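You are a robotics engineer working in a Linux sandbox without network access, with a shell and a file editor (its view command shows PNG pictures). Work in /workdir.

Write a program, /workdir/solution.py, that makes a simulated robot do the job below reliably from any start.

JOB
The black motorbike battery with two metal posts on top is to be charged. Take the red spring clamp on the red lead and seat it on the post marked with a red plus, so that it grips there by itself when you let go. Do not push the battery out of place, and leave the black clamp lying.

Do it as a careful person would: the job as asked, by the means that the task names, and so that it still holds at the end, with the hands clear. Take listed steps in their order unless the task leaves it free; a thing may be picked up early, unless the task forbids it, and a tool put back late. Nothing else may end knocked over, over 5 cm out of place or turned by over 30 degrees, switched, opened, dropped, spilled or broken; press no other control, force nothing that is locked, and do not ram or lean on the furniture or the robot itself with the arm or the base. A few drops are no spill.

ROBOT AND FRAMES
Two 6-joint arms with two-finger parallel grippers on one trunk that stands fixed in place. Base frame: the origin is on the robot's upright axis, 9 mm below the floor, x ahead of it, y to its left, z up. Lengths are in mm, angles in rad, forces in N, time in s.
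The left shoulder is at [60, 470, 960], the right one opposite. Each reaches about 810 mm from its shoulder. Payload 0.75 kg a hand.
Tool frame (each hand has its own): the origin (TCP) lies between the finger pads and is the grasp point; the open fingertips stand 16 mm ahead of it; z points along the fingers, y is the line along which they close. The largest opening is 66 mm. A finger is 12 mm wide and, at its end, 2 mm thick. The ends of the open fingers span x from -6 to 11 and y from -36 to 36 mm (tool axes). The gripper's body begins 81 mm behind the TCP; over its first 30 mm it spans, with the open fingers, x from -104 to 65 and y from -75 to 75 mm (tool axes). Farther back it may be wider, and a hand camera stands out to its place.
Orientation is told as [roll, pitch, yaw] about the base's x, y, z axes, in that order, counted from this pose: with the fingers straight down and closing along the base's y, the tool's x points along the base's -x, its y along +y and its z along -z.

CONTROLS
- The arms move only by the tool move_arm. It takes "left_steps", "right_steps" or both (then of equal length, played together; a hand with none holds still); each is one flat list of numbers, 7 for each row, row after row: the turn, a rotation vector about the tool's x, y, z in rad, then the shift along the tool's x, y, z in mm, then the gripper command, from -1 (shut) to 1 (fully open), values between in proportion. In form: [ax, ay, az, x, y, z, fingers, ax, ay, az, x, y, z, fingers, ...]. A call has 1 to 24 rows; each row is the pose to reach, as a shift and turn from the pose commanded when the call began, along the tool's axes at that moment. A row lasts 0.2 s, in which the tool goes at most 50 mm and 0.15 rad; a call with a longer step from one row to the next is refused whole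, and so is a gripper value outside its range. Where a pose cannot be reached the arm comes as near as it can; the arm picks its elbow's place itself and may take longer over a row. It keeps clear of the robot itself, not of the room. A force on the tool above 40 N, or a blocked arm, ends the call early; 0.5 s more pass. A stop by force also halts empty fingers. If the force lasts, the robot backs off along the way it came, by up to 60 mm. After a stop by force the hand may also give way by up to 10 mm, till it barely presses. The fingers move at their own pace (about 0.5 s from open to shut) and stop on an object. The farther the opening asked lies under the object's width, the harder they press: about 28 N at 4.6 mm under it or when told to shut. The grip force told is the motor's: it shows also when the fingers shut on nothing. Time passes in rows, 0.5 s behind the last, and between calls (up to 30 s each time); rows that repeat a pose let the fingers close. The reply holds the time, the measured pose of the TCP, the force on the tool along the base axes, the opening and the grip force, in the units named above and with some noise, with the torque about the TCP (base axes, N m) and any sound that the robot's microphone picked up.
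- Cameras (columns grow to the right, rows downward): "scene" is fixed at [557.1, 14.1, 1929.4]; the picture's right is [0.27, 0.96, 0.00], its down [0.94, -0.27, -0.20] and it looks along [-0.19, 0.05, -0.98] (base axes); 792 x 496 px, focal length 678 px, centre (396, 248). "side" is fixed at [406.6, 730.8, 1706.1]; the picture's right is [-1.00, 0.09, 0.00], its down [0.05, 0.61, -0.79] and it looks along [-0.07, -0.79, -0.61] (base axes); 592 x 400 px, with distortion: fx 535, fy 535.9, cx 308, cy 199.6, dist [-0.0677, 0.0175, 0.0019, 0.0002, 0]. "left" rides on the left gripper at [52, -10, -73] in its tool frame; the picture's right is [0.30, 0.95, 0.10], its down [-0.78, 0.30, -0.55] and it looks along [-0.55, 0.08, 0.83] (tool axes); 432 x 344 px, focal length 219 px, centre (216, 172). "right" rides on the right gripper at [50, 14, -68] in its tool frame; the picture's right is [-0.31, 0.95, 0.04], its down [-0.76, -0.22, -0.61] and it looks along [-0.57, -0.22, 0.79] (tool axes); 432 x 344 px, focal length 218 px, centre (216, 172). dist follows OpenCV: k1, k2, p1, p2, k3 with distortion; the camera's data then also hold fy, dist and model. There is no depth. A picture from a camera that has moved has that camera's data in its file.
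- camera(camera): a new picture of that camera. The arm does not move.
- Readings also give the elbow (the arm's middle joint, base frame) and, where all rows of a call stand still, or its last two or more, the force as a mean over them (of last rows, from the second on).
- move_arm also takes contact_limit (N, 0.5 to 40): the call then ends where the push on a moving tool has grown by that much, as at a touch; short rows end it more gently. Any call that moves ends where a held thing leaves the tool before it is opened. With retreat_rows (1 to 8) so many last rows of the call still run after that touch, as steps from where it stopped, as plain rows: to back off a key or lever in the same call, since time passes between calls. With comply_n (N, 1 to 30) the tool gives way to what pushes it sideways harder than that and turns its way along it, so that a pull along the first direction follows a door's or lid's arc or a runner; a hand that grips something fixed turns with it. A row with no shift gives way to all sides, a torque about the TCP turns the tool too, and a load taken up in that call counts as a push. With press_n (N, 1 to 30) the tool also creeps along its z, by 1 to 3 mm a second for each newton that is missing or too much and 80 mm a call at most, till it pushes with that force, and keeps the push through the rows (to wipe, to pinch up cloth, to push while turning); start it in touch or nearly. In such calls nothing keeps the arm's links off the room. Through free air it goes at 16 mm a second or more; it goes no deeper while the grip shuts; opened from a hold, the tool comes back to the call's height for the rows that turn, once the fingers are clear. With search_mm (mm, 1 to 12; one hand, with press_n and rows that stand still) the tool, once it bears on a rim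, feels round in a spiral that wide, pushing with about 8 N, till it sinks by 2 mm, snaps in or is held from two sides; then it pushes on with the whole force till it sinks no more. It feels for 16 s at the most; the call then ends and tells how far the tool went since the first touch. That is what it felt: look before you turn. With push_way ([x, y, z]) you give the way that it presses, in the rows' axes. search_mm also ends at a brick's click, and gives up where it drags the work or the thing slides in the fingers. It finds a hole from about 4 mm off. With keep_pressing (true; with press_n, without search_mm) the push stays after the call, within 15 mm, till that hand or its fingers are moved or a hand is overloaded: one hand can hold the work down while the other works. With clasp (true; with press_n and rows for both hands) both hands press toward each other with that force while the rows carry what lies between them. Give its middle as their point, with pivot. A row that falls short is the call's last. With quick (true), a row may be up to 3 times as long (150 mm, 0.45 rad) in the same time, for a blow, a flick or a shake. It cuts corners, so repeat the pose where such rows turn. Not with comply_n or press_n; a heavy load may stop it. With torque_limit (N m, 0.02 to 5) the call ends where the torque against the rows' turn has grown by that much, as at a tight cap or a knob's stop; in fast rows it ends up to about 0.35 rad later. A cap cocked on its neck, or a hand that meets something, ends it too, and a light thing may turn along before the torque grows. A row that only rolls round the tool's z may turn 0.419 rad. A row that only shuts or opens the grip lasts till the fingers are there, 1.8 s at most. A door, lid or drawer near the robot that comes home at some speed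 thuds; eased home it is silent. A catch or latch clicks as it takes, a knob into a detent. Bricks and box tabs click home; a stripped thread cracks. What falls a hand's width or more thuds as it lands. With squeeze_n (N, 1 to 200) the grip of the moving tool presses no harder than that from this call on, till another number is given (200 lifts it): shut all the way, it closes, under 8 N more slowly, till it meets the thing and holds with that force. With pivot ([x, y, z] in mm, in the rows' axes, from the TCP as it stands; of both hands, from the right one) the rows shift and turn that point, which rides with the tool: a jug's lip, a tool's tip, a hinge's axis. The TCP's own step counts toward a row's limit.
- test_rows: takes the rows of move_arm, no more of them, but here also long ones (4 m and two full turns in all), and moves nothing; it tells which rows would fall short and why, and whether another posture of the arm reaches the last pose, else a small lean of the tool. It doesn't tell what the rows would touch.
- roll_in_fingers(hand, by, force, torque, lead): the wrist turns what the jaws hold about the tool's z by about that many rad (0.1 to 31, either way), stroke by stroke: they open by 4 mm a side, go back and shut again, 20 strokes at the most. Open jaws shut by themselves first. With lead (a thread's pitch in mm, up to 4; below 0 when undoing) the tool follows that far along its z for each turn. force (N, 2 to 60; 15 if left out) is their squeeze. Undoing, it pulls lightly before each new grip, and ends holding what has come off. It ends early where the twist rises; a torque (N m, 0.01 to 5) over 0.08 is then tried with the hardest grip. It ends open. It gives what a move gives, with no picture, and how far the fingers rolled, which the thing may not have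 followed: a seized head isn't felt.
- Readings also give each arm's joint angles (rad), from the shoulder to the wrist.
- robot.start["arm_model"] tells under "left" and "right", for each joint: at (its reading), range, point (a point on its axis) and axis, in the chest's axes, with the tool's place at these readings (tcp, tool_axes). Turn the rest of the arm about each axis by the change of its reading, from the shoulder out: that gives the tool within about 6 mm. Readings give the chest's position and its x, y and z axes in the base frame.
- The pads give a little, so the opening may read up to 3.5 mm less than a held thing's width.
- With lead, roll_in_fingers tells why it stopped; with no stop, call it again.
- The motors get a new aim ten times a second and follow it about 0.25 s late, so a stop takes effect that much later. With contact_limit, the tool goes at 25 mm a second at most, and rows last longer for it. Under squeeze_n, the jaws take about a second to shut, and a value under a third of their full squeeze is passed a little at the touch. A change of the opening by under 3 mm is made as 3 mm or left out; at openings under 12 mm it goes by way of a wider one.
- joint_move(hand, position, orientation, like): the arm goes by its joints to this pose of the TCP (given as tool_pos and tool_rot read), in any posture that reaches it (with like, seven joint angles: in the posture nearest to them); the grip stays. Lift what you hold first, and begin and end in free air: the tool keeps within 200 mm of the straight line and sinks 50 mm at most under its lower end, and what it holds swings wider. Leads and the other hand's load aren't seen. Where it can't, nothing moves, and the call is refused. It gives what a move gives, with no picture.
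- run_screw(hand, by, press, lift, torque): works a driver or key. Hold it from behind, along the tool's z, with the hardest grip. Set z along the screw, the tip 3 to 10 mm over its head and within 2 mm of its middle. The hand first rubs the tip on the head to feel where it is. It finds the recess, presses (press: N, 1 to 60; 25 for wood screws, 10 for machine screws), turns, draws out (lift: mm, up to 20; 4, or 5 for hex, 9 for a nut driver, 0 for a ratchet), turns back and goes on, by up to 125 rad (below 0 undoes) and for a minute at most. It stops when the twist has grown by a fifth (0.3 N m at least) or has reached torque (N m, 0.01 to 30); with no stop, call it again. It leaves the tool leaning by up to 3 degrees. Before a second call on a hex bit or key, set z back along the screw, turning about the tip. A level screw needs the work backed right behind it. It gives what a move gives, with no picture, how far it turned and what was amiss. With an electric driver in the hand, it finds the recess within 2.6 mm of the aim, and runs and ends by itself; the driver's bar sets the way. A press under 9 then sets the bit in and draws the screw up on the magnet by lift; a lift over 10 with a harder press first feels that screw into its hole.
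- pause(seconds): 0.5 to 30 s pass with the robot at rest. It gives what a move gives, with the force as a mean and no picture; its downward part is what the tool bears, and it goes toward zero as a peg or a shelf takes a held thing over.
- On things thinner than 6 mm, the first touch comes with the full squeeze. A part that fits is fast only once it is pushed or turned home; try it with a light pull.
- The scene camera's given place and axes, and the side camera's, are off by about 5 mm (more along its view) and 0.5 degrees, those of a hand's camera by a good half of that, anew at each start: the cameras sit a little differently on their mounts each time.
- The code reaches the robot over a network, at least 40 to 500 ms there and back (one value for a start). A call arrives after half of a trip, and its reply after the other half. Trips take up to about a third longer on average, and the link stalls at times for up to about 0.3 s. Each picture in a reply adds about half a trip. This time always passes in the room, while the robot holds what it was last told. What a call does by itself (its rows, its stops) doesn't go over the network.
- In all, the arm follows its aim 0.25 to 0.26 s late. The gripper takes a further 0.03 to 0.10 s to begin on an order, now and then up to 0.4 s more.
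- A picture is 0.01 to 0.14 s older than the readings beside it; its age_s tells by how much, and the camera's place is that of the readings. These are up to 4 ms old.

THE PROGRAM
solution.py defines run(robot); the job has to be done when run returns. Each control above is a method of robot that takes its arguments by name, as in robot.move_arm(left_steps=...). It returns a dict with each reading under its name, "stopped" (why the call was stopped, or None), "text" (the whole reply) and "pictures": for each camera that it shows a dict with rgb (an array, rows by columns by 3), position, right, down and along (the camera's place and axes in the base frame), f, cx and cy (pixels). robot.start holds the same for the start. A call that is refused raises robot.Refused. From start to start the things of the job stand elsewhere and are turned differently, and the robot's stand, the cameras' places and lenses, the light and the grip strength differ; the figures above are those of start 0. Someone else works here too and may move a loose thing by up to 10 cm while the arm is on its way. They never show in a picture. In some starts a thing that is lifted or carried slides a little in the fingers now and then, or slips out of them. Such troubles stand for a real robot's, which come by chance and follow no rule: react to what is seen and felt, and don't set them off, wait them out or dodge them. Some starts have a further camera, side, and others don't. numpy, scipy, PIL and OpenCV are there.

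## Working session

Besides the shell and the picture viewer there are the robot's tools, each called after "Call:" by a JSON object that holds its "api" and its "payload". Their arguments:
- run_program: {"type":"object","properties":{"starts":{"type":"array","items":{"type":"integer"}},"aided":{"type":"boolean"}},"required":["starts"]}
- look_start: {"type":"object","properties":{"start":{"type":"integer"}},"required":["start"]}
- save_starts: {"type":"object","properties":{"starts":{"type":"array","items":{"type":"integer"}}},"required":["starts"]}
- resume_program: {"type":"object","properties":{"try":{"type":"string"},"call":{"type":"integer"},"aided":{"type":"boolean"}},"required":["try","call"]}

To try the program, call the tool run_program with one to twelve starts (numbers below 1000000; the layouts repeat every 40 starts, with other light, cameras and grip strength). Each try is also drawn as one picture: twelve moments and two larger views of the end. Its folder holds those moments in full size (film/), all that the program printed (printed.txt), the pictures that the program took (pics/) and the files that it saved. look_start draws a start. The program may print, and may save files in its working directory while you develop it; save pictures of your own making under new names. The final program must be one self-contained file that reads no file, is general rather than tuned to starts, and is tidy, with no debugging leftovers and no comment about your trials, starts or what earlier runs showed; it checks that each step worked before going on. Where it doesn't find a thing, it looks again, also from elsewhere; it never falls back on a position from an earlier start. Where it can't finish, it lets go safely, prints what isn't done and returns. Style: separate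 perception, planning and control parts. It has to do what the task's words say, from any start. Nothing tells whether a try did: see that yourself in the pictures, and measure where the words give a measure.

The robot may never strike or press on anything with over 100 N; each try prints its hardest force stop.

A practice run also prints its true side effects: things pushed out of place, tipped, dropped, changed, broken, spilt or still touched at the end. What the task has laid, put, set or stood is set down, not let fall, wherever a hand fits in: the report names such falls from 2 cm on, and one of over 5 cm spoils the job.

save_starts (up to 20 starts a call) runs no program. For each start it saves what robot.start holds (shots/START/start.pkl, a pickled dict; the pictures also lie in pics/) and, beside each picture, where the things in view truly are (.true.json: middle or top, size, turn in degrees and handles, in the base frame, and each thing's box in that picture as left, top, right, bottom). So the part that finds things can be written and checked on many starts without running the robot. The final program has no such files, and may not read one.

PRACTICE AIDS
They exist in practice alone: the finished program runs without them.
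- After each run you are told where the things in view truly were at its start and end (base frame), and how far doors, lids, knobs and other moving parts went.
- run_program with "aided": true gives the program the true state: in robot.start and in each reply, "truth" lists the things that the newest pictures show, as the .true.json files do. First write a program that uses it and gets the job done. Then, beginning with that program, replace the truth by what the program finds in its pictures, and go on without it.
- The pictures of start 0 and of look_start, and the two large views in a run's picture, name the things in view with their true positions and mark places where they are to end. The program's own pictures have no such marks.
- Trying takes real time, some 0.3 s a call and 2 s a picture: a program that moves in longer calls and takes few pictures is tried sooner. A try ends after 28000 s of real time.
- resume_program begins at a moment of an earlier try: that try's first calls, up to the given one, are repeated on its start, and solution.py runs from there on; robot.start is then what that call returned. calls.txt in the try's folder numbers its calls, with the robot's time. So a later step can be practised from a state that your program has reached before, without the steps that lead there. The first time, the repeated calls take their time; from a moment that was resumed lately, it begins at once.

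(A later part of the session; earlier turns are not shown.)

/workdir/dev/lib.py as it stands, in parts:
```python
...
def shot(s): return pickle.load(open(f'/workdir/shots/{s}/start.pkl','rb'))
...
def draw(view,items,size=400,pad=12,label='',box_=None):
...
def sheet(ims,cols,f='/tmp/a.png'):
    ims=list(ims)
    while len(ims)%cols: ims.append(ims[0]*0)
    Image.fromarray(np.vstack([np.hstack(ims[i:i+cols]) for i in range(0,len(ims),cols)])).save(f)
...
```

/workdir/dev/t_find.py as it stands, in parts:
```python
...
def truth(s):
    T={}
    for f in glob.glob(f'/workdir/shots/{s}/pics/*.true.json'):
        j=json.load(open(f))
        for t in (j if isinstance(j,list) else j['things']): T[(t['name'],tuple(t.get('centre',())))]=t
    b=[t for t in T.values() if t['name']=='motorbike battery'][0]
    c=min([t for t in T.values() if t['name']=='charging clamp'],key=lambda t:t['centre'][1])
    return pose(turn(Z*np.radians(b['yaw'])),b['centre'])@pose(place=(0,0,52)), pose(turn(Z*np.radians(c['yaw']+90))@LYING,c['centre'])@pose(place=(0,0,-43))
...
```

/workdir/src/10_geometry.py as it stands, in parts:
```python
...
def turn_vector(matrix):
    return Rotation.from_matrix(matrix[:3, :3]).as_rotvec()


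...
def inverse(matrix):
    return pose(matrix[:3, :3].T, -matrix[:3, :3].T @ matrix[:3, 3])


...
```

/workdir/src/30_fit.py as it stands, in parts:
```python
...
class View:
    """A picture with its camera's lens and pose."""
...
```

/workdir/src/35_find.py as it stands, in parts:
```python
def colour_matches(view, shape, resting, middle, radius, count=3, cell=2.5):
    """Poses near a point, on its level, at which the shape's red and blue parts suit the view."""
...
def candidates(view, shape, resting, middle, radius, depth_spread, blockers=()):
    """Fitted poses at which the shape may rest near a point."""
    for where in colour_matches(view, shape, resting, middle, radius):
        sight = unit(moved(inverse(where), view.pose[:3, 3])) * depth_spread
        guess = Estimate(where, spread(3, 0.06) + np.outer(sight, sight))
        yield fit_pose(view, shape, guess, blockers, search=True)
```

```bash
cd /workdir && sed -i 's/sight = unit(moved(inverse(where), view.pose\[:3, 3\])) \* depth_spread/sight = np.append(unit(moved(inverse(where), view.pose[:3, 3])) * depth_spread, 0 * X)/' src/35_find.py && cd dev && python t_find.py
```

```text
0 scene B [  1.13   4.63 -14.14] [-3.03  3.06 -0.16] {'case': 1.0, 'red post': 1.0, 'red': 1.0, 'blue post': 0.88, 'blue': 1.0} [0.71, 0.84]
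0 scene C [ 7.57  4.45 -2.1 ] [ 0.58 -0.38  0.09] {'copper': 0.75, 'red': 0.95} 1.0 2.1
0 scene C [352.51  38.4    1.86] [83.36  0.12 -4.32] {'copper': 0.64, 'red': 0.29} 1.0 2.2
0 scene C [117.6    3.39   2.57] [-174.48    0.83   11.37] {'copper': 0.29, 'red': 0.29} 0.98 2.2
0 side B [  8.05 -18.59 -14.15] [ 1.97 -0.2  -0.08] {'case': 0.71, 'red post': 0.0, 'red': 0.5, 'blue post': 0.0, 'blue': 0.75} [1.0, 0.99]
0 side C [4.05 1.18 1.18] [1.59 1.31 1.44] {'copper': 0.83, 'red': 0.64} 1.0 2.1
0 side C [113.32  15.24   0.23] [-159.49   -0.46    9.24] {'copper': 0.42, 'red': 0.5} 1.0 2.2
0 side C [370.8    7.44   2.36] [98.23  1.21 -6.  ] {'copper': 0.17, 'red': 0.5} 1.0 2.2
1 scene B [ -2.17  -6.4  -11.65] [-4.73  2.79 -0.31] {'case': 0.75, 'red post': 0.17, 'red': 0.92, 'blue post': 0.33, 'blue': 0.33} [0.71, 0.94]
1 scene C [-0.2   1.2  -0.66] [-0.55  0.95 -1.  ] {'copper': 1.0, 'red': 0.88} 1.0 2.0
1 scene C [ 87.9  -67.34  -1.06] [-178.72   -0.39   12.23] {'copper': 0.7, 'red': 0.25} 0.99 2.1
1 scene C [41.55 18.97 -3.13] [-59.12  -0.35   4.23] {'copper': 0.4, 'red': 0.18} 0.9 2.1
1 side B [ 1.74 -7.66  0.03] [4.23 2.95 4.29] {'case': 0.6, 'red post': 0.17, 'red': 0.5, 'blue post': 0.17, 'blue': 0.0} [1.0, 0.89]
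1 side B [-36.42   4.19 -11.76] [  5.49   3.08 -74.46] {'case': 0.32, 'red post': 0.17, 'red': 0.5, 'blue post': 0.33, 'blue': 0.67} [0.94, 0.97]
1 side C [ 5.73 -1.38 -0.67] [-0.52  0.62  0.72] {'copper': 1.0, 'red': 0.73} 1.0 2.0
1 side C [103.36 -56.29  -2.53] [-161.91   -0.03    9.82] {'copper': 0.75, 'red': 0.57} 1.0 2.1
1 side C [  -4.92 -618.71   -1.86] [-6.87 -0.41 -0.28] {'copper': 0.25, 'red': 0.18} 1.0 2.1
2 scene B [-7.66  4.41 -2.72] [-0.86 -1.84  0.23] {'case': 0.98, 'red post': 0.38, 'red': 0.38, 'blue post': 0.7, 'blue': 0.75} [0.57, 0.78]
2 scene C [-10.07   4.08   0.02] [-0.31 -0.84 -0.2 ] {'copper': 0.86, 'red': 0.91} 1.0 2.1
2 scene C [99.12  3.5  -0.26] [-179.48    0.43   13.5 ] {'copper': 0.21, 'red': 0.27} 0.99 2.1
2 scene C [ 6.71 39.25  0.89] [-53.51  -0.05   3.15] {'copper': 0.29, 'red': 0.16} 0.84 2.2
2 side B [-8.54  4.35 -4.12] [4.2  2.9  0.43] {'case': 0.82, 'red post': 0.17, 'red': 0.25, 'blue post': 0.5, 'blue': 0.17} [0.96, 0.89]
2 side B [15.74 37.77 -2.49] [ 10.17  -3.51 -83.91] {'case': 0.51, 'red post': 0.17, 'red': 0.33, 'blue post': 0.67, 'blue': 0.33} [0.95, 0.57]
2 side C [-3.21 -2.81 -1.64] [-0.43  0.42 -0.29] {'copper': 1.0, 'red': 0.84} 1.0 2.2
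2 side C [108.87  -9.26  -5.72] [170.79  -0.17 -12.71] {'copper': 0.7, 'red': 0.39} 1.0 2.2
2 side C [440.26 183.22  -1.9 ] [-82.39   0.17   5.49] {'copper': 0.33, 'red': 0.35} 1.0 2.2
3 scene B [-2.04 -4.49  8.81] [ 0.2   0.23 -0.84] {'case': 0.96, 'red post': 0.88, 'red': 1.0, 'blue post': 0.8, 'blue': 1.0} [0.61, 0.76]
3 scene C [ 4.09 -4.8  -6.53] [-1.76 -0.34  0.97] {'copper': 1.0, 'red': 0.68} 0.9 2.1
3 scene C [113.36  -4.03  -5.06] [167.66   0.04 -11.45] {'copper': 0.38, 'red': 0.28} 0.83 2.2
3 scene C [ 20.67 -38.32  -1.36] [47.68 -0.21 -3.46] {'copper': 0.36, 'red': 0.2} 0.83 2.2
3 side B [-2.06 48.   39.07] [14.46  1.66  0.87] {'case': 0.59, 'red post': 0.0, 'red': 0.62, 'blue post': 0.0, 'blue': 0.38} [0.69, 0.74]
3 side C [ 0.34 -4.94 -3.11] [1.35 1.41 0.03] {'copper': 0.9, 'red': 0.81} 1.0 2.0
3 side C [107.57  23.27  -2.17] [-158.41   -0.36    9.43] {'copper': 0.6, 'red': 0.64} 1.0 2.1
3 side C [109.65 -15.62  -3.01] [162.55  -0.32 -10.97] {'copper': 0.6, 'red': 0.35} 0.99 2.1
4 scene B [ 2.51 -0.51 15.87] [-0.11  0.39  0.33] {'case': 0.95, 'red post': 0.88, 'red': 1.0, 'blue post': 0.9, 'blue': 1.0} [0.61, 0.79]
4 scene C [ 6.2  -0.14  2.84] [-0.4   0.94 -0.  ] {'copper': 0.93, 'red': 0.89} 1.0 2.0
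4 scene C [118.13 -10.08  -5.49] [160.13  -0.13 -11.28] {'copper': 0.5, 'red': 0.56} 0.91 2.1
4 scene C [472.59 -61.23  -2.71] [146.15  -1.14 -11.09] {'copper': 0.38, 'red': 0.17} 0.93 2.1
4 side B [ -8.07 -13.65 -10.85] [-0.91  4.35  0.35] {'case': 0.62, 'red post': 0.5, 'red': 0.0, 'blue post': 0.75, 'blue': 0.0} [0.99, 0.59]
4 side C [6.26 3.27 0.86] [ 0.47  2.11 -0.27] {'copper': 1.0, 'red': 0.92} 1.0 2.0
4 side C [   8.38 -135.34   -0.82] [-146.02    0.31    9.43] {'copper': 0.75, 'red': 0.3} 0.56 2.1
4 side C [102.62 -31.18  -3.08] [139.87   0.3   -8.96] {'copper': 0.12, 'red': 0.19} 0.97 2.1
5 scene B [-11.56 -17.39   3.48] [ 0.8  -2.3  -0.32] {'case': 0.87, 'red post': 0.9, 'red': 1.0, 'blue post': 0.9, 'blue': 0.88} [0.8, 0.9]
5 scene B [-73.43 -42.29  37.14] [  -0.81    7.25 -115.36] {'case': 0.25, 'red post': 0.4, 'red': 0.19, 'blue post': 0.0, 'blue': 0.25} [0.68, 0.85]
5 scene C [ -6.78 -19.68  -0.21] [ 0.25 -0.5  -0.39] {'copper': 1.0, 'red': 0.93} 1.0 2.2
5 scene C [101.56 -30.82   3.29] [172.16  -0.4  -11.32] {'copper': 0.23, 'red': 0.29} 0.99 2.3
5 scene C [  8.49 -58.8    3.57] [53.03  1.04 -3.56] {'copper': 0.14, 'red': 0.2} 0.9 2.3
5 side B [-31.81  53.12  -7.41] [  2.72  -1.33 104.32] {'case': 0.44, 'red post': 0.0, 'red': 0.6, 'blue post': 0.0, 'blue': 0.9} [0.99, 0.95]
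5 side B [ 14.68 -33.44  55.14] [ 8.42 -6.09 -2.08] {'case': 0.59, 'red post': 0.33, 'red': 0.42, 'blue post': 0.0, 'blue': 0.42} [0.88, 0.91]
5 side B [-19.1  -52.12  47.69] [  4.61   5.34 -88.35] {'case': 0.43, 'red post': 0.17, 'red': 0.08, 'blue post': 0.0, 'blue': 0.58} [0.91, 0.69]
5 side C [ 356.86 -103.23    3.07] [98.56 -0.22 -6.63] {'copper': 0.5, 'red': 0.33} 1.0 2.3
5 side C [382.63  77.63   3.31] [-179.43    1.45   10.31] {'copper': 0.17, 'red': 0.25} 1.0 2.3
5 side C [339.51   2.39   1.74] [-80.71   0.25   5.43] {'copper': 0.43, 'red': 0.14} 0.99 2.4
6 scene B [ 0.14  2.36 -1.92] [ 0.54  3.54 -0.9 ] {'case': 0.99, 'red post': 1.0, 'red': 1.0, 'blue post': 0.62, 'blue': 1.0} [0.69, 0.85]
6 scene C [ 2.8   3.99 -1.73] [-0.63  0.23 -0.34] {'copper': 0.75, 'red': 0.94} 1.0 2.1
6 scene C [ 433.06 -331.47   -2.41] [79.38  1.1  -4.56] {'copper': 0.5, 'red': 0.26} 1.0 2.2
6 scene C [ 503.48 -256.68   -3.56] [-172.45    0.08   10.45] {'copper': 0.0, 'red': 0.22} 1.0 2.2
6 side B [-22.85 -29.29 -51.56] [-4.24  4.49  2.43] {'case': 0.8, 'red post': 0.33, 'red': 0.25, 'blue post': 0.0, 'blue': 0.5} [0.88, 0.53]
6 side B [  5.3  -62.46 -90.35] [  5.62  -0.44 -89.34] {'case': 0.42, 'red post': 0.33, 'red': 0.0, 'blue post': 0.0, 'blue': 0.75} [0.0, 1.0]
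6 side C [5.74 6.49 0.25] [-1.53  0.11  0.01] {'copper': 1.0, 'red': 0.89} 1.0 2.1
6 side C [116.63  -6.09  -0.82] [164.5    0.18 -10.09] {'copper': 0.5, 'red': 0.52} 0.99 2.2
6 side C [ 40.36 -33.27  -1.3 ] [43.02 -0.08 -3.13] {'copper': 0.17, 'red': 0.31} 0.98 2.2
7 scene B [-1.32  3.97 16.12] [ 0.14 -0.34  0.21] {'case': 0.87, 'red post': 0.6, 'red': 1.0, 'blue post': 0.5, 'blue': 0.9} [0.85, 0.81]
7 scene C [-1.9   1.77 -3.86] [-0.38 -0.28  1.12] {'copper': 0.94, 'red': 0.66} 0.86 2.1
7 scene C [106.57   5.06  -3.56] [-169.3     0.26   12.39] {'copper': 0.29, 'red': 0.23} 0.81 2.2
7 scene C [ 482.87 -302.62   -2.51] [175.37  -0.48 -11.71] {'copper': 0.0, 'red': 0.09} 1.0 2.2
7 side B [ 0.47  5.37 15.97] [ 5.12 -0.34  0.24] {'case': 0.77, 'red post': 0.33, 'red': 0.67, 'blue post': 0.17, 'blue': 0.33} [0.91, 0.85]
7 side C [-2.65 -1.69 -4.37] [ 0.91  0.74 -0.02] {'copper': 1.0, 'red': 0.86} 1.0 2.1
7 side C [106.87  15.19  -1.51] [-159.41   -0.34    9.01] {'copper': 0.78, 'red': 0.58} 1.0 2.1
7 side C [104.63 -24.25  -3.64] [161.48   0.03 -10.45] {'copper': 0.62, 'red': 0.43} 0.99 2.1
8 scene B [-0.87  3.7  -6.73] [2.46 2.38 0.17] {'case': 0.88, 'red post': 0.56, 'red': 0.33, 'blue post': 0.6, 'blue': 0.07} [0.91, 0.99]
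8 scene C [-5.42 -0.66 -0.84] [ 0.66  0.37 -0.01] {'copper': 1.0, 'red': 0.9} 1.0 2.0
8 scene C [472.08  53.85  -0.27] [-65.7    0.34   4.26] {'copper': 0.0, 'red': 0.08} 1.0 2.0
8 scene C [105.55  -5.36  -3.21] [162.14   0.34  -8.69] {'copper': 0.42, 'red': 0.49} 0.96 2.1
8 side B [ 23.56  -7.41 -13.87] [ 6.1  -1.93  1.4 ] {'case': 0.83, 'red post': 0.33, 'red': 0.5, 'blue post': 0.0, 'blue': 0.67} [0.99, 0.97]
8 side B [-247.37  -52.26  -89.21] [  -1.52   -3.27 -163.25] {'case': 0.21, 'red post': 0.0, 'red': 0.0, 'blue post': 0.17, 'blue': 0.12} [0.46, 0.95]
8 side C [ 4.62 -0.9  -1.29] [0.18 0.52 0.15] {'copper': 1.0, 'red': 0.92} 1.0 2.1
8 side C [110.56  29.48   0.52] [-161.31    0.04    9.85] {'copper': 0.75, 'red': 0.58} 0.99 2.1
8 side C [   1.11 -564.64   -0.81] [-102.16    0.57    6.76] {'copper': 0.83, 'red': 0.36} 1.0 2.2
9 scene B [-6.04 -4.18 -5.79] [-0.95 -1.08  0.38] {'case': 0.8, 'red post': 0.6, 'red': 0.75, 'blue post': 0.8, 'blue': 0.75} [0.62, 0.88]
9 scene C [-3.01 -7.82 -1.16] [ 0.76  0.05 -0.19] {'copper': 1.0, 'red': 0.87} 1.0 2.0
9 scene C [106.39 -25.15   1.37] [162.57   0.13  -9.88] {'copper': 0.71, 'red': 0.54} 0.94 2.1
9 scene C [ 512.62 -223.42    1.49] [-168.02   -0.81   10.7 ] {'copper': 0.23, 'red': 0.28} 1.0 2.1
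9 side B [ -2.37 -21.97 -16.77] [ 5.66 -2.67 -0.75] {'case': 0.77, 'red post': 0.0, 'red': 0.5, 'blue post': 0.0, 'blue': 0.75} [0.89, 1.0]
9 side C [0.18 2.61 1.43] [-0.45  0.6   0.08] {'copper': 1.0, 'red': 0.88} 1.0 2.1
9 side C [109.2   12.6    2.24] [-169.76    1.08   10.02] {'copper': 0.5, 'red': 0.38} 0.99 2.1
9 side C [17.27 42.24  3.18] [-53.95   1.84   3.38] {'copper': 0.7, 'red': 0.27} 0.91 2.1
10 scene B [ 9.71  1.25 10.3 ] [ 2.26 -0.3  -0.05] {'case': 0.76, 'red post': 1.0, 'red': 1.0, 'blue post': 0.9, 'blue': 1.0} [0.79, 0.84]
10 scene C [15.09  0.4  -2.4 ] [-0.18  0.96  0.23] {'copper': 1.0, 'red': 0.96} 1.0 2.1
10 scene C [128.43  16.56  -4.21] [-163.58   -0.37   10.2 ] {'copper': 0.23, 'red': 0.48} 0.91 2.1
10 scene C [360.36 -18.64  -1.26] [-84.34   2.77   3.62] {'copper': 0.67, 'red': 0.33} 0.83 2.2
10 side B [ 8.55  8.9  12.66] [1.25 6.06 0.26] {'case': 0.71, 'red post': 0.67, 'red': 0.4, 'blue post': 0.57, 'blue': 0.11} [0.91, 0.49]
10 side C [ 7.48  5.   -0.82] [-0.6   0.6  -0.08] {'copper': 0.94, 'red': 0.78} 1.0 2.1
10 side C [116.83  -3.11  -1.07] [174.34   0.48  -9.86] {'copper': 0.44, 'red': 0.33} 0.99 2.1
10 side C [ 29.24 -36.02  -2.33] [59.82  0.57 -4.33] {'copper': 0.11, 'red': 0.17} 0.9 2.2
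11 scene B [  4.21 -32.8  -41.23] [-1.91 -1.55 -1.16] {'case': 0.77, 'red post': 0.17, 'red': 0.42, 'blue post': 0.88, 'blue': 0.17} [0.53, 0.65]
11 scene B [-11.91  38.81   6.43] [ -1.16   3.33 -90.94] {'case': 0.5, 'red post': 0.8, 'red': 0.29, 'blue post': 0.0, 'blue': 0.5} [0.9, 0.88]
11 scene B [-77.65  14.56 -12.95] [-5.82 -6.01 84.05] {'case': 0.3, 'red post': 0.0, 'red': 0.14, 'blue post': 0.8, 'blue': 0.38} [0.47, 0.71]
11 scene C [ 0.24 -4.48  1.67] [-0.92  1.58 -0.53] {'copper': 0.93, 'red': 0.89} 1.0 2.3
11 scene C [343.33  31.87   1.33] [80.46  1.09 -4.96] {'copper': 0.44, 'red': 0.33} 1.0 2.4
11 scene C [109.92   6.51  -2.65] [-166.41    0.15    9.05] {'copper': 0.5, 'red': 0.38} 0.95 2.5
11 side B [10.67 25.85 23.91] [0.83 7.9  2.01] {'case': 0.92, 'red post': 0.33, 'red': 0.62, 'blue post': 0.33, 'blue': 0.0} [0.89, 0.0]
11 side B [ -60.16  365.61 -156.64] [ 0.74  3.37 87.42] {'case': 0.36, 'red post': 0.0, 'red': 0.0, 'blue post': 0.17, 'blue': 0.1} [0.07, 0.41]
11 side B [-15.48 257.32 -90.05] [ 11.01  -4.61 105.04] {'case': 0.48, 'red post': 0.5, 'red': 0.6, 'blue post': 0.33, 'blue': 0.3} [1.0, 0.28]
11 side C [ 327.31 -206.26   -2.84] [81.77 -0.49 -6.07] {'copper': 0.57, 'red': 0.22} 1.0 2.2
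11 side C [ 373.57 -175.14   -0.96] [143.66   1.79  -8.75] {'copper': 0.0, 'red': 0.09} 0.91 2.2
11 side C [322.64 -93.03  -1.45] [-76.61  -0.06   4.94] {'copper': 0.33, 'red': 0.17} 1.0 2.2
12 scene B [  4.12  -9.88 -11.38] [-0.63 -2.19  0.31] {'case': 0.8, 'red post': 0.2, 'red': 0.25, 'blue post': 1.0, 'blue': 0.75} [0.7, 0.82]
12 scene C [ 6.76 -2.5   4.42] [-0.57  0.27  0.3 ] {'copper': 0.92, 'red': 0.91} 1.0 2.1
12 scene C [116.2   11.16   0.58] [-162.45   -0.77   10.47] {'copper': 0.5, 'red': 0.44} 0.96 2.1
12 scene C [22.78 31.71  1.52] [-52.86   0.01   3.56] {'copper': 0.14, 'red': 0.18} 0.91 2.2
12 side B [ 0.44 -6.7   2.1 ] [0.51 0.71 0.54] {'case': 0.82, 'red post': 0.33, 'red': 1.0, 'blue post': 0.33, 'blue': 1.0} [1.0, 0.99]
12 side C [455.3  182.04  -2.45] [-164.02   -0.72   10.93] {'copper': 0.0, 'red': 0.14} 1.0 2.0
12 side C [346.96 167.41  -1.13] [-0.38  0.58  0.04] {'copper': 0.5, 'red': 0.08} 1.0 2.0
12 side C [ 574.92 -157.66   -1.28] [-71.16   0.47   4.73] {'copper': 0.0, 'red': 0.21} 1.0 2.1
13 scene B [-2.21 -1.4  -0.15] [0.61 0.14 0.61] {'case': 0.95, 'red post': 0.75, 'red': 1.0, 'blue post': 0.62, 'blue': 1.0} [0.71, 0.84]
13 scene B [ 52.36  11.8  -16.59] [  -8.55    6.29 -119.11] {'case': 0.33, 'red post': 0.2, 'red': 0.15, 'blue post': 0.1, 'blue': 0.15} [0.82, 0.79]
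13 scene C [-1.34 -3.67 -2.61] [ 1.53 -0.46  1.01] {'copper': 0.93, 'red': 0.84} 1.0 2.2
13 scene C [107.31  -3.8    1.06] [-178.83    0.06   12.57] {'copper': 0.29, 'red': 0.29} 0.99 2.3
13 scene C [ 16.55 -41.24   2.28] [54.85  0.7  -3.8 ] {'copper': 0.29, 'red': 0.2} 0.88 2.3
13 side B [-15.24 -51.01 -30.68] [-6.24  0.65 -1.79] {'case': 0.67, 'red post': 0.67, 'red': 0.58, 'blue post': 0.33, 'blue': 0.17} [0.81, 0.46]
13 side C [ 0.59 -1.74 -1.55] [0.43 0.77 1.13] {'copper': 1.0, 'red': 0.84} 1.0 2.1
13 side C [111.37  -8.99  -1.73] [177.08  -0.23  -8.31] {'copper': 0.69, 'red': 0.31} 1.0 2.2
13 side C [ 430.66 -594.47    2.99] [109.32   0.12  -6.73] {'copper': 0.17, 'red': 0.14} 0.95 2.2
14 scene B [ 4.6  -0.17 -0.46] [ 1.16 -0.62 -0.24] {'case': 0.74, 'red post': 0.67, 'red': 1.0, 'blue post': 1.0, 'blue': 1.0} [0.61, 0.85]
14 scene B [58.23 47.94 90.79] [   1.95    0.84 -104.88] {'case': 0.36, 'red post': 0.5, 'red': 0.25, 'blue post': 0.3, 'blue': 0.86} [0.81, 0.78]
14 scene C [ 6.24 -0.93 -3.28] [ 0.22 -0.26 -0.28] {'copper': 0.58, 'red': 0.95} 1.0 2.2
14 scene C [116.76  -2.56  -1.08] [165.44   0.24 -11.38] {'copper': 0.5, 'red': 0.52} 0.98 2.3
14 scene C [361.97 -92.17  -1.14] [77.73 -0.09 -5.29] {'copper': 0.67, 'red': 0.28} 1.0 2.3
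14 side B [-5.91 36.27 18.52] [14.78  1.9   0.74] {'case': 0.66, 'red post': 0.0, 'red': 0.5, 'blue post': 0.17, 'blue': 0.5} [0.66, 0.76]
14 side C [-2.52  1.42 -4.71] [-0.46  0.9  -0.33] {'copper': 0.92, 'red': 0.76} 1.0 2.0
14 side C [103.68  31.93  -4.12] [-160.34   -1.      9.29] {'copper': 0.42, 'red': 0.6} 1.0 2.1
14 side C [  25.24 -226.54   -2.27] [-20.01  -0.46   2.11] {'copper': 0.12, 'red': 0.4} 0.88 2.1
15 scene B [-2.78  1.92 -5.75] [ 0.82 -0.42 -0.28] {'case': 0.99, 'red post': 1.0, 'red': 1.0, 'blue post': 0.88, 'blue': 1.0} [0.54, 0.79]
15 scene C [ 0.35  2.86 -0.07] [-0.55 -0.2  -0.17] {'copper': 0.88, 'red': 0.94} 1.0 2.0
15 scene C [107.76 -23.65   2.84] [160.85  -0.43 -11.08] {'copper': 0.62, 'red': 0.49} 0.9 2.1
15 scene C [92.5  36.83 -1.65] [-129.82   -0.55   10.36] {'copper': 0.44, 'red': 0.12} 0.88 2.1
15 side B [ -5.45 -15.87 -13.56] [ 8.51 -1.1  -0.3 ] {'case': 0.83, 'red post': 0.33, 'red': 0.7, 'blue post': 0.0, 'blue': 0.78} [0.85, 0.76]
15 side C [3.54 5.59 1.32] [-1.96 -0.21 -0.64] {'copper': 1.0, 'red': 0.91} 1.0 2.0
15 side C [ 443.02 -414.9     1.47] [101.22   0.7   -5.9 ] {'copper': 0.5, 'red': 0.32} 1.0 2.0
15 side C [521.18 -97.57   0.46] [159.2    0.38 -11.98] {'copper': 0.1, 'red': 0.06} 1.0 2.1
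16 scene B [-1.9  -7.49 11.16] [-0.39  0.72  0.35] {'case': 0.99, 'red post': 0.9, 'red': 1.0, 'blue post': 0.9, 'blue': 1.0} [0.62, 0.81]
16 scene C [ 2.8  -7.95 -1.86] [ 0.2  -0.51  0.03] {'copper': 1.0, 'red': 0.91} 1.0 2.1
16 scene C [113.14 -15.37  -6.52] [158.7    0.25 -10.9 ] {'copper': 0.64, 'red': 0.53} 0.92 2.1
16 scene C [108.65  21.68  -3.26] [-160.61   -0.53   10.19] {'copper': 0.29, 'red': 0.47} 0.91 2.2
16 side B [ 0.19 -8.75 -1.51] [ 1.92 -3.96  1.13] {'case': 0.83, 'red post': 0.33, 'red': 0.29, 'blue post': 0.0, 'blue': 0.62} [1.0, 0.99]
16 side C [-2.89 -4.26 -1.71] [-0.08  1.24  0.13] {'copper': 0.9, 'red': 0.82} 1.0 2.1
16 side C [104.71  25.1   -1.77] [-161.06   -0.05   10.11] {'copper': 0.4, 'red': 0.65} 1.0 2.1
16 side C [69.06 58.35 -3.79] [-102.     -0.51    8.46] {'copper': 0.2, 'red': 0.31} 0.99 2.1
17 scene B [-10.71   5.58  14.94] [0.3  0.03 0.49] {'case': 0.96, 'red post': 1.0, 'red': 1.0, 'blue post': 1.0, 'blue': 0.94} [0.65, 0.85]
17 scene C [-6.45  5.73  1.53] [0.13 1.15 0.02] {'copper': 0.88, 'red': 0.92} 1.0 2.1
17 scene C [108.68   4.91  -3.93] [-177.55    0.33   10.91] {'copper': 0.09, 'red': 0.23} 0.98 2.2
17 scene C [340.79 162.05  -0.56] [-79.69   1.     4.98] {'copper': 0.58, 'red': 0.29} 1.0 2.2
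17 side B [ 6.66  6.19 25.97] [ 5.52  0.2  -0.65] {'case': 0.72, 'red post': 0.17, 'red': 0.7, 'blue post': 0.0, 'blue': 0.1} [0.76, 0.17]
17 side C [ 3.01 -3.36 -3.01] [-0.05  0.55  0.24] {'copper': 1.0, 'red': 0.77} 1.0 2.1
17 side C [112.58 -13.18  -1.7 ] [172.32   0.02 -12.  ] {'copper': 0.5, 'red': 0.47} 1.0 2.1
17 side C [415.61  46.2   -2.22] [167.14   0.27 -10.3 ] {'copper': 0.0, 'red': 0.12} 0.99 2.1
18 scene B [ -2.99  -5.57 -34.98] [-6.46 -5.06  0.98] {'case': 0.92, 'red post': 0.75, 'red': 0.92, 'blue post': 0.75, 'blue': 0.75} [0.59, 0.93]
18 scene C [ 3.67  5.81 -0.17] [-1.13  0.14  0.34] {'copper': 1.0, 'red': 0.89} 1.0 2.2
18 scene C [112.19   5.19  -0.76] [-178.58   -0.08   12.34] {'copper': 0.25, 'red': 0.27} 0.98 2.2
18 scene C [19.3  42.39 -0.35] [-53.5    0.53   3.48] {'copper': 0.25, 'red': 0.16} 0.87 2.3
18 side B [ 1.7   2.01 10.48] [ 0.59  5.67 -0.77] {'case': 0.67, 'red post': 0.67, 'red': 0.4, 'blue post': 0.17, 'blue': 0.12} [0.96, 0.55]
18 side B [-61.21 192.27 -59.02] [-5.55 -5.34 67.72] {'case': 0.43, 'red post': 0.3, 'red': 0.25, 'blue post': 0.5, 'blue': 0.0} [0.96, 0.0]
18 side C [-1.31 -2.53 -2.12] [-1.43  0.73  1.17] {'copper': 0.93, 'red': 0.79} 1.0 2.2
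18 side C [106.55  13.61  -2.87] [-161.74   -1.37    8.54] {'copper': 0.33, 'red': 0.46} 0.96 2.2
18 side C [15.92 37.7  -0.14] [-54.48   1.71   3.31] {'copper': 0.29, 'red': 0.19} 0.92 2.2
19 scene B [-7.02 -4.78  1.63] [ 5.96  1.87 -0.03] {'case': 0.83, 'red post': 0.33, 'red': 0.5, 'blue post': 0.33, 'blue': 0.0} [0.91, 0.97]
19 scene C [0.6  0.79 0.86] [-1.25  0.   -0.74] {'copper': 0.88, 'red': 0.94} 1.0 2.0
19 scene C [ 83.4  -70.64  -0.19] [-171.72    0.27   11.8 ] {'copper': 0.62, 'red': 0.39} 0.98 2.1
19 scene C [37.36 15.59  2.01] [-54.08   0.66   3.59] {'copper': 0.5, 'red': 0.2} 0.9 2.1
19 side B [-8.85  4.26  9.82] [ 2.96  0.27 -0.58] {'case': 0.71, 'red post': 0.33, 'red': 0.83, 'blue post': 0.33, 'blue': 1.0} [1.0, 1.0]
19 side C [-8.32  2.78  3.64] [-1.66  0.56  0.77] {'copper': 1.0, 'red': 0.77} 1.0 2.0
19 side C [ 78.43 -62.69   0.13] [-163.11   -0.3     8.75] {'copper': 0.62, 'red': 0.43} 1.0 2.1
19 side C [ 416.43 -149.94    2.49] [165.29   0.37 -10.45] {'copper': 0.0, 'red': 0.12} 1.0 2.1
```

```bash
cd /workdir/dev && cat > t_find2.py <<'EOF'
__name__='x';exec(open('t_find.py').read())
ims=[]
for s,cam in ((11,'scene'),(18,'scene'),(8,'scene'),(19,'scene'),(2,'scene'),(1,'scene'),(3,'side'),(13,'side'),(6,'side'),(14,'side'),(4,'side'),(17,'side')):
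    d=shot(s);B,C=truth(s);v=View(d['pictures'][cam])
    w=colour_matches(v,BATTERY,np.eye(3),np.array([450,0,1000]),850)[0]
    e=next(candidates(v,BATTERY,np.eye(3),np.array([450,0,1000]),850,50))
    print(s,cam,w[:3,3]-B[:3,3],turn_vector(inverse(B)@w)*57.3)
    ims.append(draw(v,[(BATTERY,e.pose)],400,label=f'{s} {cam}'))
sheet(ims,4)
EOF
python t_find2.py
```

```text
11 scene [0.5 0.5 9. ] [ 0.   0.  -2.5]
18 scene [  1.5   2.5 -10. ] [ 0.   0.  -1.5]
8 scene [-5.  0.  2.] [0.  0.  1.5]
19 scene [-7.  -4.5 -5. ] [0.  0.  0.5]
2 scene [-9.5  5.  -6. ] [0.  0.  1.5]
1 scene [-1.   2.5  9. ] [0. 0. 2.]
3 side [ 0.   9.5 10. ] [0. 0. 6.]
13 side [-2.  -1.5  0. ] [ 0.   0.  -0.5]
6 side [7.5 6.5 3. ] [ 0.   0.  -2.5]
14 side [-4.5  1.  -2. ] [0. 0. 2.]
4 side [-1.5 -3.  -6. ] [ 0.  0. -1.]
17 side [11.5  0.5  9. ] [ 0.  0. -6.]
```

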